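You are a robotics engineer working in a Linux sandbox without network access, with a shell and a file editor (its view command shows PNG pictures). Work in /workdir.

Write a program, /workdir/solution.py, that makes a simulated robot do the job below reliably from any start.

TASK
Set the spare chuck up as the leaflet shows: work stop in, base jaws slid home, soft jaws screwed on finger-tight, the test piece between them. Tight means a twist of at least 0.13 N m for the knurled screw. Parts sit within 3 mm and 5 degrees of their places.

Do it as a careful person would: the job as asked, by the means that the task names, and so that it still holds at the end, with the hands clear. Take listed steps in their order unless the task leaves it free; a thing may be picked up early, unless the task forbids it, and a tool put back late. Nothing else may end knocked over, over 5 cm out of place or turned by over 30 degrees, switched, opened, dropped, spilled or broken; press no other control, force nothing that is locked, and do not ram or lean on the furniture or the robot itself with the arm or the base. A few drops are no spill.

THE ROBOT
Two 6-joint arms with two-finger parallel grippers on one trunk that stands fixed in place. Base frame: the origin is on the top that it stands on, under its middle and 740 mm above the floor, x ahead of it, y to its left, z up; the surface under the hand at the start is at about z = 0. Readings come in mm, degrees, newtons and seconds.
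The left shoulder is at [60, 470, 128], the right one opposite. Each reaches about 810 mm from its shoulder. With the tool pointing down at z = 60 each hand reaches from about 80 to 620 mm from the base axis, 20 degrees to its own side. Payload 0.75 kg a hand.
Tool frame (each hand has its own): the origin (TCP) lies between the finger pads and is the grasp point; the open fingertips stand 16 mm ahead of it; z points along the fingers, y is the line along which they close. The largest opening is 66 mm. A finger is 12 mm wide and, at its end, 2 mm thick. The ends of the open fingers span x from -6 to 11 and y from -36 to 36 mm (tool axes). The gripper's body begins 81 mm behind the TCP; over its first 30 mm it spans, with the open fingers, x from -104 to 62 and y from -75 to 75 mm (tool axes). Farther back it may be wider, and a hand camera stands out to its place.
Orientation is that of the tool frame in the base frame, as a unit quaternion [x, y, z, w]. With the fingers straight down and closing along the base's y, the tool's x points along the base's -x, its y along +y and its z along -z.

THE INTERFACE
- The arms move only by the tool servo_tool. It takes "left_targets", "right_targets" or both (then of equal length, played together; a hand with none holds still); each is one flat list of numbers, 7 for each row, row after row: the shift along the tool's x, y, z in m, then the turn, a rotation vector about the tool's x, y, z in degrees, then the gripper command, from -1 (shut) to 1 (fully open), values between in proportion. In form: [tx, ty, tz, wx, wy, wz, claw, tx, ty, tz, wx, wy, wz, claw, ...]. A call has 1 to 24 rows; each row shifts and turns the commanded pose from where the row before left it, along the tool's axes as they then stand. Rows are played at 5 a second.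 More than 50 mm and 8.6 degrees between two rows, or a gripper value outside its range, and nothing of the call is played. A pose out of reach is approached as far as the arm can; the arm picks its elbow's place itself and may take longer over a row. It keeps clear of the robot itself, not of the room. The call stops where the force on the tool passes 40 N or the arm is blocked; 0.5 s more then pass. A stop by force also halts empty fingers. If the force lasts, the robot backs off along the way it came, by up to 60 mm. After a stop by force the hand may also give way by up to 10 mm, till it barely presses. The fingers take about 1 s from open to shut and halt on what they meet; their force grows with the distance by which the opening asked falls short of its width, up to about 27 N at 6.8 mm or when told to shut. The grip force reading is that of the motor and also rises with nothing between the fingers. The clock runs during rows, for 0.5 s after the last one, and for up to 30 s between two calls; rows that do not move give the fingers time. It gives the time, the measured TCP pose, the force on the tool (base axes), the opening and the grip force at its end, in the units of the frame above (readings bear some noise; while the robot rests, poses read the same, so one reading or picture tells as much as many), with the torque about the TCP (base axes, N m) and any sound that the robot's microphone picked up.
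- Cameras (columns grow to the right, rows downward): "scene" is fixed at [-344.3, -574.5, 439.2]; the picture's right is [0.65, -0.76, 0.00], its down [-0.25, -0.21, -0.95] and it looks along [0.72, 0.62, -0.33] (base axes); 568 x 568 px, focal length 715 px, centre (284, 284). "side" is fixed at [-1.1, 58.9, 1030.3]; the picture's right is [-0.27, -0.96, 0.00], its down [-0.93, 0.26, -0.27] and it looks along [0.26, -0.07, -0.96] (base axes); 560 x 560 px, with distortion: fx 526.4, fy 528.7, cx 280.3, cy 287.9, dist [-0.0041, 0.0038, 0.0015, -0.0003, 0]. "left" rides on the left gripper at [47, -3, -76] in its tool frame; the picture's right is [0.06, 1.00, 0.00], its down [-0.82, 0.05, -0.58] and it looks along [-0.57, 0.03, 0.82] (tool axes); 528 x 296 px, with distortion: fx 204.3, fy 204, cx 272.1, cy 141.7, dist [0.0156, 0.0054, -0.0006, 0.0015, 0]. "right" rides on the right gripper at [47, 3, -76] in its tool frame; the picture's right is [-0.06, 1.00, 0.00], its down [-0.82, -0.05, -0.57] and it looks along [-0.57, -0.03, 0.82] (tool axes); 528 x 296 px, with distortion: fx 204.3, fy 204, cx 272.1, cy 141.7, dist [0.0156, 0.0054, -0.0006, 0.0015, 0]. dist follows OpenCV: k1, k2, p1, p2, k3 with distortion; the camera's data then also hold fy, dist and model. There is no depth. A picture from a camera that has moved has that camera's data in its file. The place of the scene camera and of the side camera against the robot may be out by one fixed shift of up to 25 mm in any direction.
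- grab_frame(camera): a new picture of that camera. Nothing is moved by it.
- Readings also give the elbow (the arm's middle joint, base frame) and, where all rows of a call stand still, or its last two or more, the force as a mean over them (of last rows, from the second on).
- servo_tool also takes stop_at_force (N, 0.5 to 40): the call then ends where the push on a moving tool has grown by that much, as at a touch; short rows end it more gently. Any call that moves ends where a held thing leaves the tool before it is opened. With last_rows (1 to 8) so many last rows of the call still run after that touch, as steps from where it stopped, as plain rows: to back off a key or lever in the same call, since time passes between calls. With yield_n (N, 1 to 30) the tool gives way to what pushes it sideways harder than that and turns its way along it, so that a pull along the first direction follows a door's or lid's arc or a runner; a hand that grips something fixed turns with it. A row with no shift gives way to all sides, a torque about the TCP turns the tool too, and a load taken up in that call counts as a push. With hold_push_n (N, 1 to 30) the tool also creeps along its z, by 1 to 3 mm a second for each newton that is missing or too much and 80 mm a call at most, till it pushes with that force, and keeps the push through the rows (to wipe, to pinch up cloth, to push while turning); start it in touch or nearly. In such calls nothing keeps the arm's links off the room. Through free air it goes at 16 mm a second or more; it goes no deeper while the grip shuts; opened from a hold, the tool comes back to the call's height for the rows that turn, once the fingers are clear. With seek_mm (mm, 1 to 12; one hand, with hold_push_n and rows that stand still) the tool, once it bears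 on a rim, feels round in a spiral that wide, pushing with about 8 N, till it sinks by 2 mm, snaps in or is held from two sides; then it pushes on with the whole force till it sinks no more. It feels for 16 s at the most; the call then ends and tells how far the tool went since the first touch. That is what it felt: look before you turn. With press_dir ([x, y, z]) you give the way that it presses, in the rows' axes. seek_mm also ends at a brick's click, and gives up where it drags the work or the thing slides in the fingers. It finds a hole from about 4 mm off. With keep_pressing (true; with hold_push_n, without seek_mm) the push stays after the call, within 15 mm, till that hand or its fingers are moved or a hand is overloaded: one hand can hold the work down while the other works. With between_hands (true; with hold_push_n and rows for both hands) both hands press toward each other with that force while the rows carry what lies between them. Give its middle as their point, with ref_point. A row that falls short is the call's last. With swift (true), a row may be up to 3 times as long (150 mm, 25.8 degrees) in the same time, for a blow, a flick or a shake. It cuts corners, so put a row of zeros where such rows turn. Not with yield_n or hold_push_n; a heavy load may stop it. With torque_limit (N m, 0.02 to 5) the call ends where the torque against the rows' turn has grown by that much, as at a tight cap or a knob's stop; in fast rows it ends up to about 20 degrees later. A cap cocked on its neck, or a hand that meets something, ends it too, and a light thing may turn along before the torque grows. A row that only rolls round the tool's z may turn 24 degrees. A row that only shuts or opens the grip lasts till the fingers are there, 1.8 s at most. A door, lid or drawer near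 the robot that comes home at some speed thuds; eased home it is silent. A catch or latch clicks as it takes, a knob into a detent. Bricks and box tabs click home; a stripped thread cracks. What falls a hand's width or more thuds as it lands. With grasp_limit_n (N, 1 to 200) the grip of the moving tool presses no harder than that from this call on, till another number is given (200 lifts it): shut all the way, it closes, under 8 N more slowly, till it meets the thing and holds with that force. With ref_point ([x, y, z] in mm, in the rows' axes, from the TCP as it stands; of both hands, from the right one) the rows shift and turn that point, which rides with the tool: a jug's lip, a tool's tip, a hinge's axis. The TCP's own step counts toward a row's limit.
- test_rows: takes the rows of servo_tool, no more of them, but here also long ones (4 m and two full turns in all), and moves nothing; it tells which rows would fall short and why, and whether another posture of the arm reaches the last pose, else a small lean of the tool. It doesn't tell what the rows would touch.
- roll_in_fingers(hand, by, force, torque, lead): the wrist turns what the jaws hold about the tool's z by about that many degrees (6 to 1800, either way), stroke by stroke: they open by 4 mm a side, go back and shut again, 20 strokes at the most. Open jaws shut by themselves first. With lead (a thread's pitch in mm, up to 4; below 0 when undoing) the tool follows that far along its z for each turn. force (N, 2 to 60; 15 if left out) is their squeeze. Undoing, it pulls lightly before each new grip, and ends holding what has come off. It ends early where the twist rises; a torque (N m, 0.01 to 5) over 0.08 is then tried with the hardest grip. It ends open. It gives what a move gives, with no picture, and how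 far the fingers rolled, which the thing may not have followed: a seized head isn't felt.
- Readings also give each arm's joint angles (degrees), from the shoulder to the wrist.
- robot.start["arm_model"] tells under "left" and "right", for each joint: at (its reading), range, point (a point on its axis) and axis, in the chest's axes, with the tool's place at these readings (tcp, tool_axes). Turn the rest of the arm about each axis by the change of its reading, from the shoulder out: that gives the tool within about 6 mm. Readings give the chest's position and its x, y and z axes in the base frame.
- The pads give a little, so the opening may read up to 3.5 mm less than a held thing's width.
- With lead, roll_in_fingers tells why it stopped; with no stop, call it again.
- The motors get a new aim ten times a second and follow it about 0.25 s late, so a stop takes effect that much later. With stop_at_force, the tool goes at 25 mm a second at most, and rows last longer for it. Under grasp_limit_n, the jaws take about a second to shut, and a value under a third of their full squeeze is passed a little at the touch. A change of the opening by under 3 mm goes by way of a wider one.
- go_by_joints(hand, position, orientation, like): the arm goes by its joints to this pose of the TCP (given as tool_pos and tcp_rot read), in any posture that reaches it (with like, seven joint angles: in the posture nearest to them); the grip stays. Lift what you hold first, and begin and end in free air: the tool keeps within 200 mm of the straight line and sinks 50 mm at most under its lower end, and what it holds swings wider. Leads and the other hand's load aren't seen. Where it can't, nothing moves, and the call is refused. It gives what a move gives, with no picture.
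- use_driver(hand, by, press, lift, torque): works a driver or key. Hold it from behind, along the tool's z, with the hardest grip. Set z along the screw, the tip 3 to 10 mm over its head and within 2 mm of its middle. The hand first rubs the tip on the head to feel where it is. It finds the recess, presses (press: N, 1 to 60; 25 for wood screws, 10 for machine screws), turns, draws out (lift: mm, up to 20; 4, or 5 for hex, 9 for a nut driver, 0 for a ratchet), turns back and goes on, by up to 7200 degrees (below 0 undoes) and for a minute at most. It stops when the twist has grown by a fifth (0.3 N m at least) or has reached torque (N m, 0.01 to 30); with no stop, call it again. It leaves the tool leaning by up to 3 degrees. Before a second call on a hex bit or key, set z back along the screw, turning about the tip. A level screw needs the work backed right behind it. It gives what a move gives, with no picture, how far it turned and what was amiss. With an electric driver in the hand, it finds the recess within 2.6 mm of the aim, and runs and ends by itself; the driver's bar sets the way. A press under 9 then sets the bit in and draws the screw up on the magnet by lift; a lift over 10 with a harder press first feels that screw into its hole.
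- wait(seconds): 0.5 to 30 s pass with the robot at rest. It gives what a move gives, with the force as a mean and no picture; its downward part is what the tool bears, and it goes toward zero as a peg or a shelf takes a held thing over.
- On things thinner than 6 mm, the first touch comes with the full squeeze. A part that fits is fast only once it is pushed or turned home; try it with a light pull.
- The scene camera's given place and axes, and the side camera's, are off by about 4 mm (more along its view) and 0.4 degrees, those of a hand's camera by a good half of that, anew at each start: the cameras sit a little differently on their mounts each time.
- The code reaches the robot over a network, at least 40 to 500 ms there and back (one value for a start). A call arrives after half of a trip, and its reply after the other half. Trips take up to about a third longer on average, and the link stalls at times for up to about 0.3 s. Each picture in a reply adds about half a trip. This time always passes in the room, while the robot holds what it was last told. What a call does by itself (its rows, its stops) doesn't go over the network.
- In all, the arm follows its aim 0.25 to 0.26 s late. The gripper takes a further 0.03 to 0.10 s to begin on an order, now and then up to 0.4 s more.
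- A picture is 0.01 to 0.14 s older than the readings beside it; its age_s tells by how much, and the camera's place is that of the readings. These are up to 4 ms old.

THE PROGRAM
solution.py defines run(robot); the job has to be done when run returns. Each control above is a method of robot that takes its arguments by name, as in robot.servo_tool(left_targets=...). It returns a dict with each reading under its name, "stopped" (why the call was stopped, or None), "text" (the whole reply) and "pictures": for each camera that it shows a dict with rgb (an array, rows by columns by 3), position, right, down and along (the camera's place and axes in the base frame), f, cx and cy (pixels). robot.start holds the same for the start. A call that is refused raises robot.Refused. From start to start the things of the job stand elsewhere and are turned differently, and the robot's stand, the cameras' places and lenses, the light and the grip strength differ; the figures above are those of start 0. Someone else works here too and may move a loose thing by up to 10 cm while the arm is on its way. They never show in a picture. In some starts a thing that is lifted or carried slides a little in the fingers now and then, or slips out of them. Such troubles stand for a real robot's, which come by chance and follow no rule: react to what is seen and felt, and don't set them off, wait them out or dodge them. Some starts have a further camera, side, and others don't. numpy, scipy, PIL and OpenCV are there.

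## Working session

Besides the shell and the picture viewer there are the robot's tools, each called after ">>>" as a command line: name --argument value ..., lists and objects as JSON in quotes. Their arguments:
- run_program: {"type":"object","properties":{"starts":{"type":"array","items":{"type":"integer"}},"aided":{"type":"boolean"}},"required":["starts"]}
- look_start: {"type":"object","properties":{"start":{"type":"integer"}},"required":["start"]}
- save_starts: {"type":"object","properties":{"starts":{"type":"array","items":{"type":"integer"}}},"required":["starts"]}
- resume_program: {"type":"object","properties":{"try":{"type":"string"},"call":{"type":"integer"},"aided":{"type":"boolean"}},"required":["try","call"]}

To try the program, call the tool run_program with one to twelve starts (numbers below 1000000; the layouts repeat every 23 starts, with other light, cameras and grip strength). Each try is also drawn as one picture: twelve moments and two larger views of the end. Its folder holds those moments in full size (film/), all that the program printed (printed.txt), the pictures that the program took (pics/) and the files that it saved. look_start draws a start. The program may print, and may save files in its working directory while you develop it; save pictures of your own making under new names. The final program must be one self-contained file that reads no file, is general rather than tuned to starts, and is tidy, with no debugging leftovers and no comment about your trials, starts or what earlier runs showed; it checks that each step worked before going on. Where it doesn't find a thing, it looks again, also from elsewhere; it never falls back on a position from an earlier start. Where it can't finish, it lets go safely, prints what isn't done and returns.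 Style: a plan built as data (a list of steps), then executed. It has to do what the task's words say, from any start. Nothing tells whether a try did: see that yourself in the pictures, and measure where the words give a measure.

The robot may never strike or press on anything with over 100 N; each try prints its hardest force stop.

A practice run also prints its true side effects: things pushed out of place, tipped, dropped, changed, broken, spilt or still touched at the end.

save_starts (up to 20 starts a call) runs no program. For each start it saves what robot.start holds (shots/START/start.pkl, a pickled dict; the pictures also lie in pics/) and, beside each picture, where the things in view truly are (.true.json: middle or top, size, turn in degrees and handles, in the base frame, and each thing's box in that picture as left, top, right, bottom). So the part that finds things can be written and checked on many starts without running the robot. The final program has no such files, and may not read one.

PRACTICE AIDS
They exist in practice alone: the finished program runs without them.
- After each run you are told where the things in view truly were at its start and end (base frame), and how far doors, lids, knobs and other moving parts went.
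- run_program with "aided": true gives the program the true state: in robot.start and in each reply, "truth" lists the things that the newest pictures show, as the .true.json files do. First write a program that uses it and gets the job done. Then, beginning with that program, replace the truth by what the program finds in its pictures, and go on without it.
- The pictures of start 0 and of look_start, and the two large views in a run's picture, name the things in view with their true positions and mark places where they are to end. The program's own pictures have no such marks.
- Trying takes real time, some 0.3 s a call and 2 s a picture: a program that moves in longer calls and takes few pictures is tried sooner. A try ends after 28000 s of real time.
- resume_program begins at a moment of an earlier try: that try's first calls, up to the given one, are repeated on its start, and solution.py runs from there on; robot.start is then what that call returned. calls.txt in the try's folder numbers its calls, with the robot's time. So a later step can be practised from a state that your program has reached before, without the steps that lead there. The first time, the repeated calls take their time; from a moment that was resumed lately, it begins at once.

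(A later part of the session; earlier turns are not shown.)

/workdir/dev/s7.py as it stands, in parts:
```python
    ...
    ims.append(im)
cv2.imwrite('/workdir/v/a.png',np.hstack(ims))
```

View /workdir/runs/035_start81/film.png

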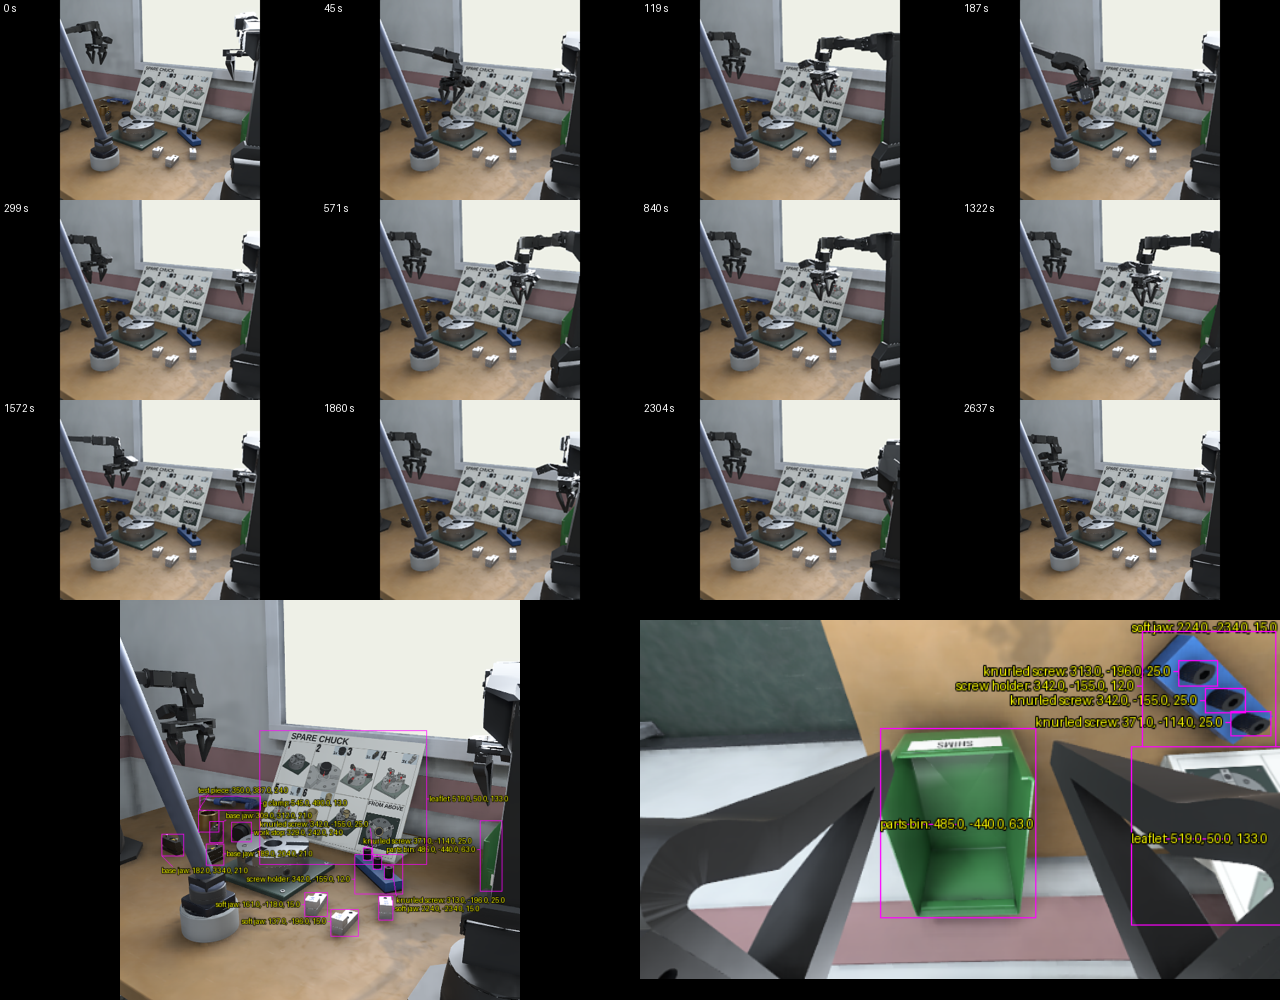

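```bash
cd /workdir && ls runs/035_start81/pics | head -70 | tr '\n' ' '; cat runs/035_start81/pics/$(ls runs/035_start81/pics | grep json | sed -n 22p); cat src/c_models.py src/d_view.py
```

```text
000_left.json 000_left.png 000_right.json 000_right.png 000_scene.json 000_scene.png 000_side.json 000_side.png 006_right.json 006_right.png 009_right.json 009_right.png 013_right.json 013_right.png 017_left.json 017_left.png 020_left.json 020_left.png 024_left.json 024_left.png 027_left.json 027_left.png 030_left.json 030_left.png 033_left.json 033_left.png 036_left.json 036_left.png 039_left.json 039_left.png 042_left.json 042_left.png 046_right.json 046_right.png 049_right.json 049_right.png 052_right.json 052_right.png 058_left.json 058_left.png 073_left.json 073_left.png 076_left.json 076_left.png 080_left.json 080_left.png 083_left.json 083_left.png 086_left.json 086_left.png 089_left.json 089_left.png 092_left.json 092_left.png 095_left.json 095_left.png 098_left.json 098_left.png 102_left.json 102_left.png 104_left.json 104_left.png 112_left.json 112_left.png 115_left.json 115_left.png 118_left.json 118_left.png 121_left.json 121_left.png {"position": [253.9, 147.2, 242.9], "right": [0.7555, -0.6115, 0.2353], "down": [-0.6428, -0.7612, 0.0854], "along": [0.1269, -0.2158, -0.9681], "f": 204.3, "cx": 272.1, "cy": 141.7, "fy": 204.0, "dist": [0.0156, 0.0054, -0.0006, 0.0015, 0], "model": "radial", "age_s": 0.024}# ---------------------------------------------------------------- the things of the job
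# Each has its origin in the middle of its foot. The -x end of a jaw faces the chuck's axis.

CHUCK_RADIUS, CHUCK_TOP, SLOT_FLOOR = 80.0, 70.0, 48.3
PLATE_HALF, PLATE_TOP = 100.0, 12.0
SLOTS = (180, 60, -60)
BASE_TOP, BASE_HOME, THREAD_X, PINS = 33.8, 60.0, 3.0, 7.2
SOFT_LOW, SOFT_TOP, SOFT_HOLE_X = 13.9, 29.85, 5.3
SHANK, SCREW_TOP, LEAD = 19.0, 41.0, 1.5
SPIGOT, STOP_TOP, RING_TOP = 18.0, 33.7, 48.0
HOLDER_TOP, HOLDER_PITCH = 24.0, 50.0
FINGER_EDGE = np.array([(19.13, 23.91, -35), (8.71, 0.77, 17.57), (-0.99, 0.12, 15.93), (-19.01, 5.01, -35)])
FINGER_HUMP = np.array([(30.6, 5, -50.6), (30.6, 15, -50.6)])


def chuck_shape():
    rim, hub, wall, rib, top = CHUCK_RADIUS, 29.9, 10.5, 7.5, CHUCK_TOP
    rim_gap, hub_gap = np.degrees(np.arcsin([wall / rim, wall / hub]))
    third = Shape(2.5)
    third.arc(0, 0, top, rim, rim_gap + 1, 119 - rim_gap)
    third.arc(0, 0, top, hub, 3 - hub_gap, hub_gap - 3)
    third.arc(0, 0, SLOT_FLOOR, rim, 1 - rim_gap, rim_gap - 1)
    third.prism([(-90, -wall), (210, -wall)] + [(a, rim - 0.25) for a in range(12, 109, 8)], SLOT_FLOOR - 1, top)
    profile = [(hub, wall, top), (rim, wall, top), (rim, wall, 61.5), (rim, rib, 61.5), (rim, rib, 58.4),
               (rim, wall, 58.4), (rim, wall, SLOT_FLOOR)]
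    for side in (-1, 1):
        for line in (profile, [(hub, rib, 61.5), (rim, rib, 61.5)]):
            third.lines([(np.sqrt(r * r - y * y), side * y, z) for r, y, z in line])
        third.arc(46.24, side * 41.66, top, 6.54, sign=-1)
    shape = Shape(2.5)
    for slot in SLOTS:
        shape.add(third, rot(z=slot))
    shape.arc(0, 0, top, 20.43)
    shape.cylinder(0, hub, SLOT_FLOOR - 1, top, outlined=False)
    shape.cylinder(0, rim, PLATE_TOP, SLOT_FLOOR, outlined=False)
    shape.prism([(side, PLATE_HALF) for side in range(0, 360, 90)], 0, PLATE_TOP)
    return shape


def base_shape():
    shape = Shape()
    half = [(9.93, 0.2), (9.93, 8.5), (6.5, 8.5), (6.5, 14.6), (9.93, 14.6), (9.93, BASE_TOP)]
    shape.extrusion([(-30.8, y, z) for y, z in half] + [(-30.8, -y, z) for y, z in half[::-1]], (61.6, 0, 0))
    for y, z0, z1 in ((9.93, 0.2, 8.5), (6.5, 1, 20), (9.93, 14.6, BASE_TOP)):
        shape.block(-30.8, 30.8, -y, y, z0, z1)
    shape.step = 1.0
    shape.arc(THREAD_X, 0, BASE_TOP, 4.85)
    shape.lines([(-4.55, -4.25, BASE_TOP), (-4.55, 4.25, BASE_TOP), (-17.4, 0, BASE_TOP)], True, 1)
    for x in (-22, 22):
        shape.cylinder(x, 2.9, BASE_TOP, 39.3)
        shape.arc(x, 0, 39.6, 2.9)
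    return shape


def soft_shape():
    shape = Shape()
    side = [(-31.45, 0.2), (31.45, 0.2), (31.45, SOFT_LOW), (-12, SOFT_LOW), (-12, SOFT_TOP), (-31.45, SOFT_TOP)]
    shape.extrusion([(x, -12.05, z) for x, z in side], (0, 24.1, 0))
    shape.block(-31.45, 31.45, -12.05, 12.05, 0.2, SOFT_LOW)
    shape.block(-31.45, -12, -12.05, 12.05, 0.2, SOFT_TOP)
    shape.step = 1.0
    shape.arc(SOFT_HOLE_X, 0, SOFT_LOW, 5.38, sign=-1)
    shape.arc(24.37, 0, SOFT_LOW, 3.1, sign=-1)
    return shape


def stop_shape():
    shape = Shape()
    for z, radius in ((STOP_TOP, 23.7), (SPIGOT + 0.2, 23.7), (0.7, 19.3)):
        shape.arc(0, 0, z, radius)
    shape.cylinder(0, 23.8, SPIGOT + 0.2, STOP_TOP - 0.3)
    shape.cylinder(0, 19.4, 1.2, SPIGOT + 1)
    return shape


def ring_shape():
    shape = Shape(bevel=0.4)
    shape.arc(0, 0, 47.3, 26.55)
    shape.arc(0, 0, 47.3, 20.1, sign=-1)
    shape.arc(0, 0, 1.0, 26.5)
    shape.arc(0, 0, 1.0, 19.9)
    shape.flank(0, 26.5, 1.0, 46.9)
    for a in range(0, 360, 30):
        shape.prism([(a - 7.5, 26.3), (a + 7.5, 26.3), (a + 105, 0.4), (a + 180, -20.2), (a - 105, 0.4)], 1.0, 46.9)
    return shape


def screw_shape():
    shape = Shape(1.0)
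    shape.arc(0, 0, SCREW_TOP, 8.75)
    shape.arc(0, 0, SCREW_TOP, 3.8)
    shape.arc(0, 0, SHANK + 0.2, 8.9)
    shape.cylinder(0, 8.9, SHANK + 0.2, SCREW_TOP - 0.3)
    shape.cylinder(0, 4.7, 1.0, SHANK + 1)
    shape.arc(0, 0, 0.7, 4.7)
    return shape


def holder_shape():
    shape = Shape(2.5)
    shape.extrusion([(-75, -20, 0.3), (75, -20, 0.3), (75, 20, 0.3), (-75, 20, 0.3)], (0, 0, HOLDER_TOP - 0.5))
    shape.block(-75, 75, -20, 20, 0.3, HOLDER_TOP - 0.2)
    return shape


def leaflet_shape():
    shape = Shape(5.0, bevel=1.0)
    face = shift(-96, 0, 1) @ rot(y=28)
    board = Shape(5.0)
    board.lines([(0, -210, 0), (0, -210, 297), (0, 210, 297), (0, 210, 0)], True)
    board.block(0, 3, -210, 210, 0, 297)
    shape.add(board, face)
    shape.block(-94, 96, -210, 210, 0, 2)
    return shape


def finger_points(points, side, opening):
    return (points + (0, opening / 2, 0)) * (1, side, 1)


def fingers_shape(opening):
    shape = Shape()
    for side in (-1, 1):
        shape.lines(finger_points(FINGER_EDGE, side, opening), sign=-side)
    return shape


def column_shape(*tiers):
    shape = Shape()
    for radius, top in tiers:
        shape.cylinder(0, radius, 0, top, outlined=False)
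    return shape


@cache
def hand_points(opening):
    """Points all over the fingers and the hand's body, in the tool's frame."""
    points = [grid(np.linspace(-30, 30, 4), np.linspace(-70, 70, 9), -66),
              grid(np.linspace(-34, 34, 5), np.linspace(-78, 78, 11), (-79, -95, -111)),
              grid((45, 62), (-14, 14), (-68, -90)),
              grid(np.linspace(-104, -44, 5), (-27, -9, 9, 27), (-81, -130)),
              grid((-35, 0, 35), (-35, 0, 35), (-130, -165, -200))]
    for up in (0, 5, 10, 16, 24, 34, 46, 60):
        level = grid(np.linspace(-1 - 0.35 * up, 8.7 + 0.2 * up, 3), np.linspace(0, 2 + 0.44 * up, 3), 16.8 - up)
        points += [finger_points(level, side, opening) for side in (-1, 1)]
    return np.vstack(points)


def corners(kind):
    return grid((-0.5, 0.5), (-0.5, 0.5), (0, 1)) * kind.size


def toppled(kind, turn, hold=None, twins=(0,)):
    """The kind of thing that another becomes when it falls over by this turn."""
    points = apply(turn, kind.shape.points)
    low, high = points.min(0), points.max(0)
    pose = shift(-(low + high)[0] / 2, 0, -low[2]) @ turn
    size = ((high - low)[0], -2 * low[1], (high - low)[2])
    return Kind(kind.name, Toppled(kind.shape, pose), size, False, hold, twins, kind)


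# size: length, width and height; hold: the x at which the fingers take it, and from which z down to which;
# twins: the turns at which it looks much alike; righted: what a toppled thing is when it has been turned back.
Kind = namedtuple("Kind", "name shape size round hold twins righted", defaults=[None, (0,), None])
CHUCK = Kind("chuck", chuck_shape(), (160, 160, CHUCK_TOP), True)
LEAFLET = Kind("leaflet", leaflet_shape(), (192, 420, 265), False)
MAST = Kind("mast", column_shape((50, 38), (36, 55), (32, 90), (20, 400)), (100, 100, 400), True)
HOLDER = Kind("screw holder", holder_shape(), (150, 40, HOLDER_TOP), False)
STOP = Kind("work stop", stop_shape(), (48, 48, STOP_TOP), True, (0, STOP_TOP, 21.5))
BASE = Kind("base jaw", base_shape(), (62, 20, BASE_TOP + PINS), False, (0, BASE_TOP, 24), (0, 180))
SOFT = Kind("soft jaw", soft_shape(), (63, 24, SOFT_TOP), False, (-9, SOFT_LOW + 4, 3))
SCREW = Kind("knurled screw", screw_shape(), (18, 18, SCREW_TOP), True, (0, SCREW_TOP, 22.5))
RING = Kind("test piece", ring_shape(), (53, 53, RING_TOP), True, (0, RING_TOP, 30))
STANDING = [STOP, BASE, SOFT, HOLDER, RING]
STOP_LYING = toppled(STOP, rot(y=76), (6, 32, 18), (0, 90, 180, 270))
BASE_ON_END = toppled(BASE, rot(y=90), (-3, 38, 24))
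SOFT_ON_END = toppled(SOFT, rot(y=-90), (4.5, 34, 24))
SCREW_LYING = toppled(SCREW, rot(y=90), (12, 18, 2.5))
TOPPLED = [STOP_LYING, BASE_ON_END, SOFT_ON_END, SCREW_LYING,
           toppled(RING, rot(y=90), (4, 34, 18), (0, 90, 180, 270)),
           # on a side
           toppled(BASE_ON_END, rot(y=90) @ rot(z=90) @ shift(2.9), (3, 20, 3)),
           *[toppled(SOFT_ON_END, rot(y=90) @ rot(z=side), (-17, 22, 5)) for side in (90, -90)],
           # upside down; a kind without a hold is one that drops the rest of the way when it is let go
           toppled(toppled(STOP_LYING, rot(y=12)), rot(y=92), (0, 15, 2.5))._replace(round=True),
           toppled(toppled(SOFT_ON_END, rot(y=-22)), rot(y=-88), (14, 28, 14)),
           toppled(SCREW_LYING, rot(y=90), (0, 20, 6))._replace(round=True)]
STOCK = {STOP.name: 1, BASE.name: 3, SOFT.name: 3, HOLDER.name: 1, SCREW.name: 3, RING.name: 1}
# ---------------------------------------------------------------- pictures

class View:
    """A picture with its lens, its colour gradients and the mask of the pixels that show the room."""

    def __init__(self, picture):
        self.focal = np.array([picture["f"], picture.get("fy", picture["f"])], float)
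        self.centre = np.array([picture["cx"], picture["cy"]], float)
        self.dist = np.array(picture.get("dist", np.zeros(5)), float)
        turn = np.array([picture["right"], picture["down"], picture["along"]]).T
        self.pose = frame(Rotation.from_matrix(turn).as_matrix(), picture["position"])
        self.rgb = cv2.GaussianBlur(np.asarray(picture["rgb"], np.float32), (0, 0), 0.6)
        self.grad = gradients(self.rgb)
        self.free = np.zeros(self.rgb.shape[:2], np.uint8)
        self.free[3:-3, 3:-3] = 1

    def project(self, points):
        """Pixels of points in the camera's frame."""
        flat = np.clip(points[..., :2] / np.maximum(points[..., 2:], 1e-3), -4, 4)
        x, y = flat[..., 0], flat[..., 1]
        r = x * x + y * y
        k1, k2, p1, p2, k3 = self.dist
        swell = 1 + r * (k1 + r * (k2 + r * k3))
        return self.centre + self.focal * np.stack([x * swell + 2 * p1 * x * y + p2 * (r + 2 * x * x),
                                                    y * swell + 2 * p2 * x * y + p1 * (r + 2 * y * y)], -1)

    def rays(self, pixels):
        """Directions, in the camera's frame, of the rays through pixels."""
        lens = np.array([[self.focal[0], 0, self.centre[0]], [0, self.focal[1], self.centre[1]], [0, 0, 1]])
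        flat = cv2.undistortPoints(np.array(pixels, float).reshape(-1, 1, 2), lens, self.dist)[:, 0]
        return np.c_[flat, np.ones(len(flat))]

    def shows(self, pixels):
        return sample(self.free, pixels, cv2.INTER_NEAREST) > 0

    def mask_fingers(self, tool, opening):
        mask = np.zeros_like(self.free)
        for side in (-1, 1):
            edge = finger_points(np.vstack([FINGER_EDGE, FINGER_HUMP]), side, opening)
            back, tip, heel, inner, hump, beyond = self.project(apply(tool, edge))
            root = heel + 500 * unit(inner - heel)
            for corners in ([tip, heel, root, tip + 900 * unit(back - tip)],
                            [hump, hump + 900 * unit(beyond - hump), root]):
                cv2.fillPoly(mask, [np.rint(corners).astype(np.int32)], 1)
        self.free[cv2.dilate(mask, np.ones((7, 7), np.uint8)) > 0] = 0

    def outline(self, shape, pose, blockers=()):
        """Points, pixels, normals and signs of the edges in sight; poses are in the camera's frame."""
        points, ways, signs = shape.seen_from(inv(pose)[:3, 3])
        spots = apply(pose, points)
        pixels = self.project(spots)
        along = self.project(spots + 0.1 * ways @ pose[:3, :3].T) - pixels
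        keep = self.shows(pixels) & (spots[:, 2] > 15)
        for other, place in blockers:
            back = inv(place)
            keep[keep] = ~other.hides(apply(back, spots[keep]), back[:3, 3], 1.0)
        along = unit(along[keep])
        return points[keep], pixels[keep], np.c_[along[:, 1], -along[:, 0]], signs[keep]

    def edges_near(self, pixels, normals, signs, reach):
        """How far along its normal each pixel is from the likeliest edge, and that edge's strength."""
        steps = np.arange(-np.ceil(reach) - 0.5, np.ceil(reach) + 0.6, 0.5)
        ways = np.c_[-normals[:, 1], normals[:, 0]]
        spots = (pixels[:, None, None] + steps[:, None, None] * normals[:, None, None]
                 + np.array([-1.0, 0, 1])[:, None] * ways[:, None, None])
        gx, gy = (sample(g, spots).mean(2) for g in self.grad)
        across = gx * normals[:, :1, None] + gy * normals[:, 1:, None]
        strength = norm(across)
        before, here, after = strength[:, :-2], strength[:, 1:-1], strength[:, 2:]
        peak = (here >= before) & (here > after) & (here > 2.5)
        peak &= here > 1.7 * norm(gx * ways[:, :1, None] + gy * ways[:, 1:, None])[:, 1:-1]
        peak &= signs[:, None] * across.sum(2)[:, 1:-1] >= 0
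        merit = peak * here / (here + 15) * np.exp(-(steps[1:-1] / reach) ** 2)
        best = np.arange(len(pixels)), merit.argmax(1)
        bend = np.minimum(before[best] - 2 * here[best] + after[best], -1e-6)
        offset = steps[1:-1][best[1]] + np.clip(0.25 * (before[best] - after[best]) / bend, -0.5, 0.5)
        return offset, here[best] * peak[best]

    def fit(self, shape, prior, doubt, start=None, blockers=(), reaches=(5, 3.5, 2.5, 1.5, 1.5)):
        """Pull a shape onto the picture's edges; doubt is the covariance of the prior, in the shape's axes."""
        pose = prior if start is None else start
        stiffness = np.linalg.inv(doubt)
        for reach in reaches:
            points, pixels, normals, signs = self.outline(shape, pose, blockers)
            if len(points) < 12:
                return Fit(pose)
            offset, strength = self.edges_near(pixels, normals, signs, reach)
            found = pixels + offset[:, None] * normals
            blur = shape.bevel * self.focal[0] / apply(pose, points)[:, 2]
            for _ in range(3):
                now = self.project(apply(pose, points))
                miss = ((found - now) * normals).sum(1)
                slope = np.stack([((self.project(apply(pose @ probe, points)) - now) * normals).sum(1)
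                                  for probe in PROBES], 1) / PROBE
                weight = strength / (strength + 8) / ((0.3 * reach) ** 2 + blur ** 2 + miss ** 2) / 3
                known = slope.T @ (weight[:, None] * slope)
                pull = slope.T @ (weight * miss) + stiffness @ gap(pose, prior)
                pose = nudged(pose, np.linalg.solve(known + stiffness, pull))
        hits = (strength > 0) & (np.abs(miss) < 0.7 + blur)
        facing = (normals @ COMPASS.T) ** 4
        return Fit(pose, hits.mean(), hits.sum(), (hits @ facing / (facing.sum(0) + 2)).min(), known)

    def search(self, shape, poses, reach, blockers=(), keep=3):
        """Slide each pose over the picture by up to reach pixels; gives the best matches, the best first."""
        maps = cv2.copyMakeBorder(grain(self.grad, self.free), *[reach] * 4, cv2.BORDER_CONSTANT)
        windows = np.lib.stride_tricks.sliding_window_view(maps, (2 * reach + 1,) * 2, (0, 1))
        matches = []
        for pose in poses:
            points, pixels, normals, _ = self.outline(shape, pose, blockers)
            if len(points) < 12:
                continue
            some = slice(None, None, 1 + len(points) // 250)
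            (col, row), (nx, ny) = np.rint(pixels[some]).astype(int).T, normals[some].T
            blend = np.c_[nx * nx - ny * ny, 2 * nx * ny].astype(np.float32)
            score = np.tensordot(blend, windows[row, col], 2) / (len(col) + 10)
            down, right = np.unravel_index(score.argmax(), score.shape)
            middle = apply(pose, points.mean(0))
            moved = self.rays(self.project(middle) + (right - reach, down - reach))[0] * middle[2]
            matches.append((score.max(), shift(*(moved - middle)) @ pose))
        return [pose for _, pose in sorted(matches, key=lambda match: -match[0])[:keep]]

    def from_above(self, cells):
        """The grain of the picture as laid on a level grid of points."""
        pixels = self.project(apply(inv(self.pose), cells))
        return grain(gradients(sample(self.rgb, pixels)), self.shows(pixels))

    def spots(self, shape, turns, middle, reach):
        """The poses on a level floor at which the top edges of a shape match the picture, the best first."""
        steps = np.arange(-reach, reach, CELL)
        cells = middle + grid(steps, steps, 0).reshape(len(steps), -1, 3)
        points, ways, _ = shape.seen_from(np.array([0, 0, 400.0]))
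        levels = np.rint(points[:, 2] / 12)
        scores = np.zeros((len(turns), len(steps), len(steps)), np.float32)
        half = int(norm(points[:, :2]).max() / CELL) + 1
        for level in np.unique(levels):
            some = levels == level
            maps = self.from_above(cells + (0, 0, np.median(points[some, 2])))
            for score, turn in zip(scores, turns):
                col, row, _ = np.rint(apply(rot(z=turn), points[some]) / CELL).astype(int).T + half
                nx, ny, _ = apply(rot(z=turn + 90), ways[some]).T
                for k, blend in enumerate((nx * nx - ny * ny, 2 * nx * ny)):
                    stencil = np.zeros((2 * half + 1,) * 2, np.float32)
                    np.add.at(stencil, (row, col), blend / len(points))
                    score += cv2.filter2D(maps[..., k], -1, stencil, borderType=cv2.BORDER_CONSTANT)
        best = scores.max(0)
        peaks = np.argwhere((best == cv2.dilate(best, np.ones((13, 13)))) & (best > 0.14))
        return [shift(*cells[row, col]) @ rot(z=turns[scores[:, row, col].argmax()])
                for row, col in sorted(peaks, key=lambda peak: -best[tuple(peak)])]


CELL = 2.0
COMPASS = np.array([rot(z=angle)[:2, 0] for angle in range(0, 180, 15)])
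# share: the part of the edge points that hit an edge; weakest: the same for the direction that does worst.
Fit = namedtuple("Fit", "pose share hits weakest known", defaults=[0.0, 0, 0.0, None])
PROBE = 0.01
PROBES = [nudged(np.eye(4), step) for step in PROBE * np.eye(6)]


def best_of(fits):
    return max(fits, key=lambda fit: fit.share, default=Fit(np.eye(4)))


def sample(image, pixels, how=cv2.INTER_CUBIC):
    grid = np.asarray(pixels, np.float32).reshape(len(pixels), -1, 2)
    return cv2.remap(image, grid, None, how).reshape(pixels.shape[:-1] + image.shape[2:])


def gradients(image):
    return [cv2.Scharr(image, -1, 1 - k, k, scale=1 / 32) for k in (0, 1)]


def grain(grad, free):
    """Two maps whose blend by the doubled angle of a normal tells how well an edge there agrees with it."""
    gx, gy = grad
    maps = np.dstack([(gx * gx - gy * gy).sum(2), 2 * (gx * gy).sum(2)])
    maps *= (free / (norm(maps) + 60))[..., None]
    return cv2.GaussianBlur(maps.astype(np.float32), (0, 0), 1.2)
```

```bash
cd /workdir && cat src/f_bench.py src/b_shape.py; cat dev/harness.py dev/m1.py
```

```text
# ---------------------------------------------------------------- what is where

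DOWN = rot(y=180)
WORKSPACE = np.array([260.0, 30, CHUCK_TOP])
ON_TABLE = spread(8, 8, 0.3, 0.1, 0.1, 8)
LEANING = spread(8, 8, 4, 10, 10, 8)
IN_PLACE = spread(2, 2, 0.5, 0.3, 0.3, 2)
IN_SLOT = spread(20, 2, 0.5, 0.3, 1, 2)
IN_FINGERS = spread(1.5, 0.4, 1.5, 0.6, 2.5, 0.6)
SLID_IN_FINGERS = spread(8, 0.5, 8, 0.8, 20, 0.8)
PADS = shift(3, 0, 10)
WIDE_REACHES = (8, 6, 5, 3.5, 2.5, 1.5, 1.5)


class Thing:
    def __init__(self, kind, pose, doubt=ON_TABLE):
        self.kind, self.pose, self.doubt = kind, pose, doubt
        self.origin, self.fitted = pose, False

    @property
    def middle(self):
        return apply(self.pose, (0, 0, self.kind.size[2] / 2))

    @property
    def top(self):
        return apply(self.pose, corners(self.kind))[:, 2].max()

    @property
    def tall(self):
        return self.kind.size[2] > CHUCK_TOP

    @property
    def broad(self):
        """Whether a part that falls can stay on it."""
        return self.kind in (CHUCK, HOLDER)

    def clearance(self, points):
        """How near points come to the thing; the leaflet, which tips easily, counts as nearer than it is."""
        room = self.kind.shape.clearance(apply(inv(self.pose), points))
        return max(room - 8, room / 5) if self.kind is LEAFLET else room

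    def hides(self, point, view):
        back = inv(self.pose)
        return self.kind.shape.hides(apply(back, [point]), apply(back, view.pose[:3, 3]), 0)[0]

    def distance(self, points):
        """How far points are from the thing, seen from above."""
        flat, half = apply(inv(self.pose), points)[..., :2], np.array(self.kind.size[:2]) / 2
        return norm(flat) - half[0] if self.kind.round else norm(np.maximum(np.abs(flat) - half, 0))


class Bench:
    """The arms and the things before them: keeps track of the things and takes the hands safely among them."""

    def __init__(self, robot):
        self.robot = robot
        self.arms = [Arm(robot, side) for side in SHOULDERS]
        self.mast, self.chuck = Thing(MAST, np.eye(4)), Thing(CHUCK, shift(*WORKSPACE[:2]))
        self.things = [self.mast]

    def blockers(self, view, thing):
        return [(other.kind.shape, inv(view.pose) @ other.pose) for other in self.things
                if other is not thing and other.distance(thing.middle) < 130]

    def look(self, arm):
        """Take a picture, and tell from it where the hand is by the chuck and how the load lies in the hand."""
        view = arm.picture()
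        if arm.held:
            self.see_load(arm, view)
        if norm(self.chuck.middle - view.pose[:3, 3]) < 260:
            fit = view.fit(CHUCK.shape, inv(view.pose) @ self.chuck.pose,
                           arm.built.doubt_at(arm.joints, self.chuck.pose), blockers=self.blockers(view, self.chuck))
            if fit.share > 0.45 and fit.hits > 25:
                arm.built.learn(arm.joints, fit, self.chuck.pose)
                view.pose = arm.built.frames(arm.joints)[-1]
        return view

    def see_load(self, arm, view):
        back, shape = inv(view.pose) @ arm.tool, arm.held.kind.shape
        prior, carry = back @ arm.grasp, carried(PADS, arm.grasp)
        stayed = view.fit(shape, prior, carry @ IN_FINGERS @ carry.T, reaches=(7, 5, 3.5, 2.5, 1.5, 1.5))
        guesses = [back @ PADS @ shift(z=slip) @ rot(y=swing) @ inv(PADS) @ arm.grasp
                   for slip in (-4, 0, 4, 8) for swing in range(-48, 49, 4)]
        slid = best_of(view.fit(shape, prior, carry @ SLID_IN_FINGERS @ carry.T, start, (), WIDE_REACHES)
                       for start in view.search(shape, guesses, 22, keep=6))
        fit = slid if slid.share > stayed.share + 0.04 else stayed
        arm.load_seen = fit.share > 0.42
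        if arm.load_seen:
            arm.grasp = inv(back) @ fit.pose
        arm.held.pose = arm.load

    def match(self, arm, view, thing, doubt, reach):
        """The best fit of a thing within reach pixels of where it is thought to be."""
        shape, blockers, fits = thing.kind.shape, self.blockers(view, thing), []
        for turn in thing.kind.twins:
            pose = thing.pose @ rot(z=turn)
            prior, leeway = inv(view.pose) @ pose, doubt + arm.built.doubt_at(arm.joints, pose)
            twists = [0] if thing.kind.round else np.sqrt(doubt[5, 5]) * np.linspace(-2, 2, 9)
            slides = range(-45, 46, 15) if doubt is IN_SLOT else [0]
            guesses = [prior @ shift(slide) @ rot(z=twist) for slide in slides for twist in twists]
            starts = [prior] + (view.search(shape, guesses, reach, blockers) if reach else [])
            fits += [view.fit(shape, prior, leeway, start, blockers) for start in starts]
        return best_of(fits)

    def measure(self, arm, thing, doubt):
        """Bring a thing's pose up to date from a new picture or two; tells whether it was there."""
        for back in (0, 15):
            if back:
                arm.move(shift(z=back) @ arm.tool)
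            view = self.look(arm)
            fit = self.match(arm, view, thing, doubt, 20)
            if fit.share > 0.45 and fit.weakest > 0.35:
                thing.pose = view.pose @ fit.pose
                return True
        return False

    def off_plate(self, pose):
        """How far outside the chuck's plate a pose is."""
        return np.abs((inv(self.chuck.pose) @ pose)[:2, 3]).max() - PLATE_HALF

    def clearance(self, points, but=None):
        """How near the points come to any of the things but one, as far as that is under 50 mm."""
        return min((thing.clearance(points) for thing in self.things
                    if thing is not but and thing.distance(points).min() < 80), default=50)

    def outlook(self, arm, target, distance, roll=0):
        """A pose from which the hand's camera looks at a point, as steeply as the arm allows."""
        toward = shift(*target) @ rot(z=bearing(target - arm.built.foot[:3, 3]))
        tools = [toward @ rot(y=-slant) @ DOWN @ shift(z=-distance) @ rot(z=90 + roll) @ inv(arm.built.mount)
                 for slant in (15, 25, 5, 35, 45, 55, -10, -25, -40)]
        return max(tools, key=lambda tool: min(0, arm.built.slack(tool) - 5, arm.leeway(tool), arm.foot_room(tool) - 10,
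                                               norm(arm.built.wrist(tool)[:2]) - 125))

    def skimming(self, arm, tool):
        """The pose, at the height at which arm and load safely pass over what stands near them."""
        points = arm.bulk(tool)
        ground = np.full(len(points), 0 if arm.held else CHUCK_TOP)
        for thing in self.things:
            if thing is not arm.held and not thing.tall:
                ground = np.maximum(ground, thing.top - 2 * np.maximum(thing.distance(points) - 22, 0))
        return shift(z=(ground + 22 - points[:, 2]).max()) @ tool

    def raised(self, arm, tool):
        return max(tool, self.skimming(arm, tool), key=lambda pose: pose[2, 3])

    def passing(self, arm, tool):
        """A pose on the way, drawn aside from the arm's foot and tall things; a load goes no higher than it has to."""
        tool = self.skimming(arm, tool) if arm.held else self.raised(arm, tool)
        for _ in range(5):
            tool = shift(*max(0, 8 - arm.foot_room(tool)) * unit((tool - arm.built.foot)[:2, 3])) @ tool
            for thing in self.things:
                if thing.tall and (lack := 18 - thing.clearance(arm.bulk(tool))) > 0:
                    tool = shift(min(lack, 25) * np.sign((self.chuck.pose - thing.pose)[0, 3])) @ tool
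        return self.raised(arm, tool)

    def travel(self, arm, goal):
        """Go up, across and down to a pose."""
        if arm.aim is None:
            arm.take_aim()
        under, over = self.raised(arm, arm.tool), self.raised(arm, goal)
        start, end = arm.built.solve(under), arm.built.solve(over)
        count = int(max(norm((over - under)[:3, 3]) / 25, np.abs(end - start).max() / 8))
        across = [joints + wrapped(arm.built.solve(self.passing(arm, arm.built.tool(joints))) - joints)
                  for joints in np.linspace(start, end, count + 2)[1:-1]]
        down = [arm.built.solve(shift(z=z) @ goal) for z in np.arange(0, (over - goal)[2, 3], 15)[::-1]]
        arm.run([start, *across, end, *down])

    def park(self, arm):
        x, y, _ = SHOULDERS[arm.side]
        rest = shift(x + 220, 0.85 * y, 230) @ DOWN
        if norm(gap(arm.tool, rest)[:3]) > 30:
            self.travel(arm, rest)

    def make_way(self, arm):
        for other in self.arms:
            if other is not arm:
                self.park(other)
# ---------------------------------------------------------------- shapes

class Shape:
    """A thing as a camera sees it: points along its edges, and the solids that hide them."""

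    def __init__(self, step=1.5, bevel=0.0):
        self.step, self.bevel = step, bevel
        self.points, self.ways, self.signs = np.zeros((0, 3)), np.zeros((0, 3)), np.zeros(0)
        self.solids, self.rounds = [], []

    def edge(self, points, ways, sign):
        """With sign 1 the left of the edge, seen from outside, is the brighter side; 0 leaves it open."""
        self.points = np.vstack([self.points, points])
        self.ways = np.vstack([self.ways, np.broadcast_to(ways, points.shape)])
        self.signs = np.r_[self.signs, np.broadcast_to(sign, len(points))]

    def spaced(self, length):
        count = max(2, round(length / self.step))
        return (np.arange(count) + 0.5) / count

    def lines(self, corners, closed=False, sign=0):
        corners = np.array(corners, float)
        for a, b in zip(corners if closed else corners[:-1], np.roll(corners, -1, 0)):
            way = unit(b - a)
            a, b = a + 0.6 * way, b - 0.6 * way
            self.edge(a + self.spaced(norm(b - a))[:, None] * (b - a), way, sign)

    def arc(self, x, y, z, radius, start=0, end=360, sign=0):
        angle = np.radians(start + (end - start) * self.spaced(np.radians(end - start) * max(radius, 4)))
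        c, s = np.cos(angle), np.sin(angle)
        self.edge(np.c_[x + radius * c, y + radius * s, z + 0 * c], np.c_[-s, c, 0 * c], sign)

    def prism(self, sides, z0, z1):
        """An upright convex solid; a side is the bearing of its normal and its distance from the origin."""
        angle, distance = np.array(sides, float).T
        walls = np.c_[np.cos(np.radians(angle)), np.sin(np.radians(angle)), 0 * angle, -distance]
        self.solids.append(np.vstack([walls, [0, 0, 1, -z1], [0, 0, -1, z0]]))

    def block(self, x0, x1, y0, y1, z0, z1):
        self.prism([(0, x1), (90, y1), (180, -x0), (270, -y0)], z0, z1)

    def cylinder(self, x, radius, z0, z1, outlined=True):
        self.prism([(a, 0.992 * radius + x * np.cos(np.radians(a))) for a in range(0, 360, 15)], z0, z1)
        if outlined:
            self.flank(x, radius, z0, z1)

    def flank(self, x, radius, z0, z1):
        """A round wall, whose outline depends on where it is seen from."""
        self.rounds.append((x, radius, z0 + (z1 - z0) * self.spaced(z1 - z0)))

    def extrusion(self, outline, depth):
        """The edges of a flat outline that is drawn out by the vector depth."""
        outline = np.array(outline, float)
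        self.lines(outline, True)
        self.lines(outline + depth, True)
        for corner in outline:
            self.lines([corner, corner + depth])

    def add(self, other, pose):
        self.edge(apply(pose, other.points), other.ways @ pose[:3, :3].T, other.signs)
        self.solids += [planes @ inv(pose) for planes in other.solids]

    def clearance(self, points):
        """How near the nearest of the points comes to the solids."""
        return min((points @ planes[:, :3].T + planes[:, 3]).max(1).min() for planes in self.solids)

    def hides(self, points, eye, margin):
        """Which points lie in or behind the solids, grown by margin, as seen from eye."""
        hidden = np.zeros(len(points), bool)
        for planes in self.solids:
            at_point = points @ planes[:, :3].T + planes[:, 3] - margin
            slope = eye @ planes[:, :3].T + planes[:, 3] - margin - at_point
            cut = -at_point / np.where(np.abs(slope) < 1e-9, 1e-9, slope)
            hidden |= np.where(slope < 0, cut, 0).max(1, initial=0) < np.where(slope < 0, 1, cut).min(1, initial=1)
        return hidden

    def seen_from(self, eye):
        """Points, directions and signs of the edges and round outlines in sight of eye."""
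        points, ways, signs = [self.points], [self.ways], [self.signs]
        for x, radius, heights in self.rounds:
            toward = eye[:2] - (x, 0)
            if norm(toward) > 1.05 * radius:
                for side in (-1, 1):
                    angle = np.arctan2(toward[1], toward[0]) + side * np.arccos(radius / norm(toward))
                    foot = (x + radius * np.cos(angle), radius * np.sin(angle))
                    points.append(np.c_[np.tile(foot, (len(heights), 1)), heights])
                    ways.append(np.tile((0.0, 0, 1), (len(heights), 1)))
                    signs.append(0 * heights)
        points, ways, signs = np.vstack(points), np.vstack(ways), np.concatenate(signs)
        shown = ~self.hides(points, eye, -0.15) & (np.abs((ways * unit(eye - points)).sum(1)) < 0.97)
        return points[shown], ways[shown], signs[shown]


class Toppled:
    """A shape that lies at a pose in a new frame."""

    def __init__(self, shape, pose):
        self.shape, self.pose, self.back = shape, pose, inv(pose)
        self.points, self.bevel = apply(pose, shape.points), shape.bevel

    def clearance(self, points):
        return self.shape.clearance(apply(self.back, points))

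    def hides(self, points, eye, margin):
        return self.shape.hides(apply(self.back, points), apply(self.back, eye), margin)

    def seen_from(self, eye):
        points, ways, signs = self.shape.seen_from(apply(self.back, eye))
        return apply(self.pose, points), ways @ self.pose[:3, :3].T, signs


# ---------------------------------------------------------------- dev harness
import pickle, time, traceback, sys, base64, zlib
np.set_printoptions(precision=1, suppress=True, linewidth=200)
for _i,_k in enumerate(TOPPLED): globals()['TOPPLED%d'%_i]=_k
EV=[];TXT=[];NOW={'t':0,'pic':-1,'truth':{}}
def say(*a):
    TXT.append('%.0f '%NOW['t']+' '.join(str(x) for x in a))
def fm(a,d=1): return '['+' '.join(f'{x:.{d}f}' for x in np.ravel(a))+']'
def who(n=2,k=3):
    f=sys._getframe(n);o=[]
    while f and len(o)<k:
        if f.f_code.co_name not in('<genexpr>','<listcomp>','<lambda>','<module>','_run_code','_run_module_as_main','_run2','play','follow','run','max','best_of','match'): o.append(f.f_code.co_name)
        f=f.f_back
    return '<'.join(o)
class Spy:
    def __init__(s,r): s.r=r;s.start=r.start;s.Refused=r.Refused;s.n=CALL0;s.bench=None;s.ref=None
    def __getattr__(s,name):
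        def call(**k):
            try: r=getattr(s.r,name)(**k)
            except s.r.Refused as e: say('REFUSED',name,e);raise
            s.n+=1
            if name=='grab_frame':
                NOW['pic']+=1;p=dict(r['pictures'][k['camera']]);p['rgb']=cv2.imencode('.png',p['rgb'])[1];EV.append(('pic',NOW['pic'],k['camera'],p,r.get('truth'),snapshot(s.bench)))
            elif 'time' in r:
                NOW['t']=r['time'];NOW['call']=(s.n,'' if name=='servo_tool' else name[:5],who(2,2),len(k.get('left_targets',k.get('right_targets',[])))//7)
            return r
        return call
def snapshot(b):
    if b is None: return None
    return [(t.kind.name,t.pose.copy(),t.fitted) for t in b.things]
_read=Arm.read
def read(s,r):
    _read(s,r)
    if 'call' in NOW and s.robot.bench is not None:
        ref=s.robot.ref;x=s.load if s.held else s.tool
        pos=fm(gap(ref,x)) if s.held and ref is not None and not s.held.kind.round else fm((x-ref)[:3,3])+'t%.1f'%tilt(x) if s.held and ref is not None else fm(x[:3,3])
        extra=' '.join(l for l in r['text'].split('\n') if not l.startswith(('time','left_','right_','chest')) and 'joints allow' not in l)
        say(*NOW['call'],s.side[0],pos,'o%.1f'%s.opening,'F'+fm(s.reading('contact_force'),0),'T%.2f q%.0f g%.0f'%(s.reading('ft_torque')[2],s.joints[5],s.reading('finger_force')) if 'tighten' in who(2,4) or 'run_down' in who(2,4) else '',extra[:330])
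Arm.read=read
_fit=View.fit
def fit(s,shape,prior,doubt,start=None,blockers=(),*a,**k):
    f=_fit(s,shape,prior,doubt,start,blockers,*a,**k)
    nm=next((v.name for v in globals().values() if isinstance(v,Kind) and v.shape is shape),'other')
    w=who(2,2)
    if not w.startswith(('find_mount','scan','detect')):
        EV.append(('fit',NOW['pic'],nm,tuple(f),prior,doubt,s.outline(shape,f.pose,blockers)[1].astype(np.float32),s.pose.copy()))
        key=(NOW['pic'],nm)
        if NOW.get('key')==key:
            if f.share<=NOW['share']: return f
            TXT.pop()
        NOW['key'],NOW['share']=key,f.share
        say('  pic',NOW['pic'],w.split('<')[0],nm,'%.2f/%.2f'%(f.share,f.weakest),f.hits,fm(gap(prior,f.pose)))
    return f
View.fit=fit
_run=Arm.run
def _run2(s,path):
    q0=s.joints.copy();_run(s,path);EV.append(('move',s.side,q0,np.array(path),s.aim.copy(),s.joints.copy(),s.held.kind.name if s.held else None))
Arm.run=_run2
_picture=Arm.picture
def picture(s):
    v=_picture(s);EV.append(('view',NOW['pic'],s.side,v.pose.copy(),s.built.mount.copy(),s.opening,s.joints.copy()));return v
Arm.picture=picture
class P(pickle.Pickler):
    def persistent_id(s,o):
        if isinstance(o,Spy): return 'robot'
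        if isinstance(o,(Kind,type)) and not isinstance(o,np.dtype):
            for k,v in globals().items():
                if v is o and k!='_k' and (isinstance(o,Kind) or o.__module__==Arm.__module__): return k
def save_state(spy,name,state):
    import io;b=io.BytesIO()
    for a in spy.bench.arms: a.reply={k:v for k,v in a.reply.items() if k not in('pictures','arm_model')}
    P(b).dump(state);open(f'state_{name}_{spy.n}.bin','wb').write(b.getvalue());say('=== STATE',name,'call',spy.n)
def load_state(spy,blob):
    import io
    class U(pickle.Unpickler):
        def persistent_load(s,k): return spy if k=='robot' else globals().get(k)
    return U(io.BytesIO(zlib.decompress(base64.b64decode(blob)))).load()
def dump():
    pickle.dump(EV,open('ev.pkl','wb'));open('trace.txt','w').write('\n'.join(TXT)+'\n')
_pg=Fitter.plan_grasp
def pg(s,thing,kind,ways,but):
    t=time.process_time();c=_pg(s,thing,kind,ways,but)
    if c and who(2,1)=='take':
        a=c.arm;T=c.end@inv(c.grasp@c.righting);s.bench.robot.ref=c.end
        say('PLAN',kind.name,fm(thing.kind.size,0),a.side,'pitch %.0f'%np.degrees(np.arcsin(-inv(c.grasp)[2,0])),'cost %.0f slack %.0f'%(c.cost,a.built.slack(T)),fm(a.built.solve(c.start@inv(c.grasp)),0),fm(a.built.solve(T),0),'cpu %.1f'%(time.process_time()-t))
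    return c
Fitter.plan_grasp=pg
_sv=Scout.survey
def sv(s,*a):
    t=time.process_time();p=NOW['pic'];_sv(s,*a);say('SURVEY pics',p+1,NOW['pic'],'missing',missing(s.bench.things),'cpu %.0f'%(time.process_time()-t))
Scout.survey=sv
_print=print
def print(*a): say('SETBACK',*a);_print('%.0f'%NOW['t'],*a)
def run(robot):
    spy=Spy(robot)
    try:
        if STATE: job,first=load_state(spy,STATE)
        else: job,first=Job(spy),0
        spy.bench=job.bench
        for i,step in list(enumerate(PLAN))[first:LAST]:
            save_state(spy,i,(job,i));say('STEP',step.what)
            if 'HOOK' in globals(): HOOK(job,i)
            if not carry_out(job,step): print('GAVE UP at',i);break
        else: save_state(spy,LAST,(job,LAST))
    except Exception: print(traceback.format_exc()[-350:])
    finally: dump()
```

```bash
cd /workdir && cat > dev/mo.py <<'EOF'
# mo.py RUN scale cols name[:x0,y0,x1,y1]... -> v/a.png
import sys,cv2,glob,numpy as np
d='/workdir/runs/'+sys.argv[1].replace('s','_start');sc=float(sys.argv[2]);cols=int(sys.argv[3]);ims=[]
for a in sys.argv[4:]:
    n,_,c=a.partition(':');im=cv2.imread(glob.glob(f'{d}/pics/{int(n):03d}_*.png')[0])
    if c: x0,y0,x1,y1=map(int,c.split(','));im=im[y0:y1,x0:x1]
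    im=(255*(im/255.)**0.7).astype(np.uint8);im=cv2.resize(im,None,fx=sc,fy=sc,interpolation=cv2.INTER_CUBIC);cv2.putText(im,n,(3,14),0,.5,(0,255,255),1);ims.append(im)
h=max(i.shape[0] for i in ims);w=max(i.shape[1] for i in ims);ims=[cv2.copyMakeBorder(i,0,h-i.shape[0],0,w-i.shape[1],0) for i in ims]
while len(ims)%cols: ims.append(ims[0]*0)
cv2.imwrite('/workdir/v/a.png',np.vstack([np.hstack(ims[i:i+cols]) for i in range(0,len(ims),cols)]))
EOF
python3 dev/mo.py 035s81 1.2 2 58 73 76 80 102 104
```

```text
(no output)
```

View /workdir/v/a.png

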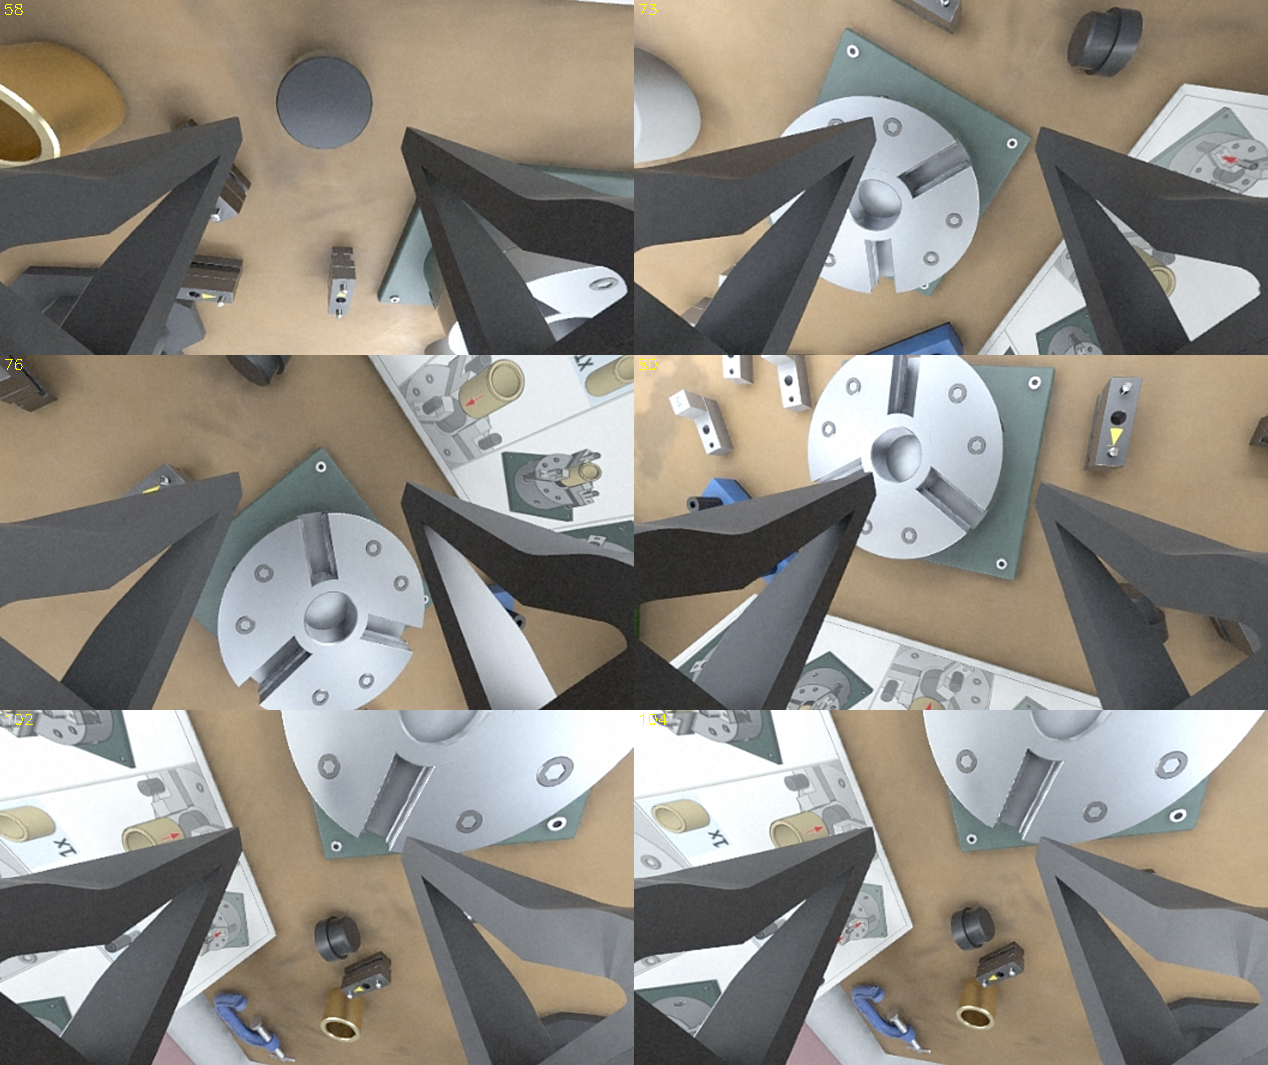

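```bash
cd /workdir && ls runs/035_start90/pics | grep png | tr '\n' ' ' | sed 's/.png//g'; echo; awk '{print $1":"$2substr($4,1,2)}' runs/035_start90/calls.txt | tail -135 | tr '\n' ' '
```

```text
000_left 000_right 000_scene 000_side 006_right 009_right 013_right 019_left 022_left 026_left 029_left 032_left 035_left 038_left 041_left 044_left 048_right 051_right 054_right 057_right 063_left 070_left 082_left 086_left 092_left 104_left 107_left 112_left 118_left 124_left 133_left 135_left 141_left 147_left 156_left 165_left 174_left 183_left 192_left 201_left 210_left 214_left 220_left 229_left 
69:205.3gr 70:207.8se 71:209.4se 72:210.2se 73:211.0go 74:212.1se 75:213.3se 76:214.1se 77:214.9se 78:215.9se 79:219.4se 80:219.6gr 81:239.0se 82:239.1gr 83:261.5se 84:266.9se 85:268.7se 86:268.8gr 87:271.1se 88:272.4se 89:274.0se 90:276.9se 91:277.0gr 92:279.4se 93:281.0se 94:282.2se 95:284.2se 96:285.3se 97:285.4gr 98:287.5se 99:288.7se 100:291.9se 101:292.7se 102:293.8se 103:295.6se 104:296.8se 105:296.9gr 106:301.7se 107:301.8gr 108:304.1se 109:305.3se 110:306.9se 111:309.8se 112:309.9gr 113:312.5se 114:314.1se 115:315.5se 116:317.4se 117:318.4se 118:318.5gr 119:320.4se 120:321.6se 121:324.9se 122:325.7se 123:326.7se 124:328.5se 125:329.9se 126:330.0gr 127:336.3se 128:337.1se 129:338.1se 130:338.9se 131:339.8se 132:340.8se 133:344.6se 134:344.7gr 135:362.4se 136:363.3se 137:364.3se 138:365.1se 139:365.9se 140:366.9se 141:368.2se 142:368.3gr 143:385.9se 144:386.7se 145:387.7se 146:388.5se 147:389.3se 148:390.4se 149:391.6se 150:391.7gr 151:408.2se 152:409.0se 153:410.1se 154:410.9se 155:411.7se 156:412.7se 157:413.9se 158:414.0gr 159:430.8se 160:431.6se 161:432.6se 162:433.4se 163:434.3se 164:435.3se 165:436.6se 166:436.7gr 167:452.6se 168:453.4se 169:454.4se 170:455.2se 171:456.1se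 172:457.1se 173:458.3se 174:458.4gr 175:481.7se 176:482.5se 177:482.6gr 178:484.8se 179:486.0se 180:487.6se 181:493.6se 182:497.2se 183:497.3gr 184:498.9se 185:501.4se 186:502.2se 187:503.2se 188:505.0se 189:506.4se 190:509.8se 191:509.9gr 192:512.1se 193:513.4se 194:515.0se 195:517.4se 196:518.2go 197:519.1se 198:520.1se 199:521.1se 200:521.9se 201:522.7se 202:523.7se 203:527.5se 
```

```bash
cd /workdir && python3 dev/mo.py 035s90 1.0 2 82 86 156 165 210 214 220 229
```

```text
(no output)
```

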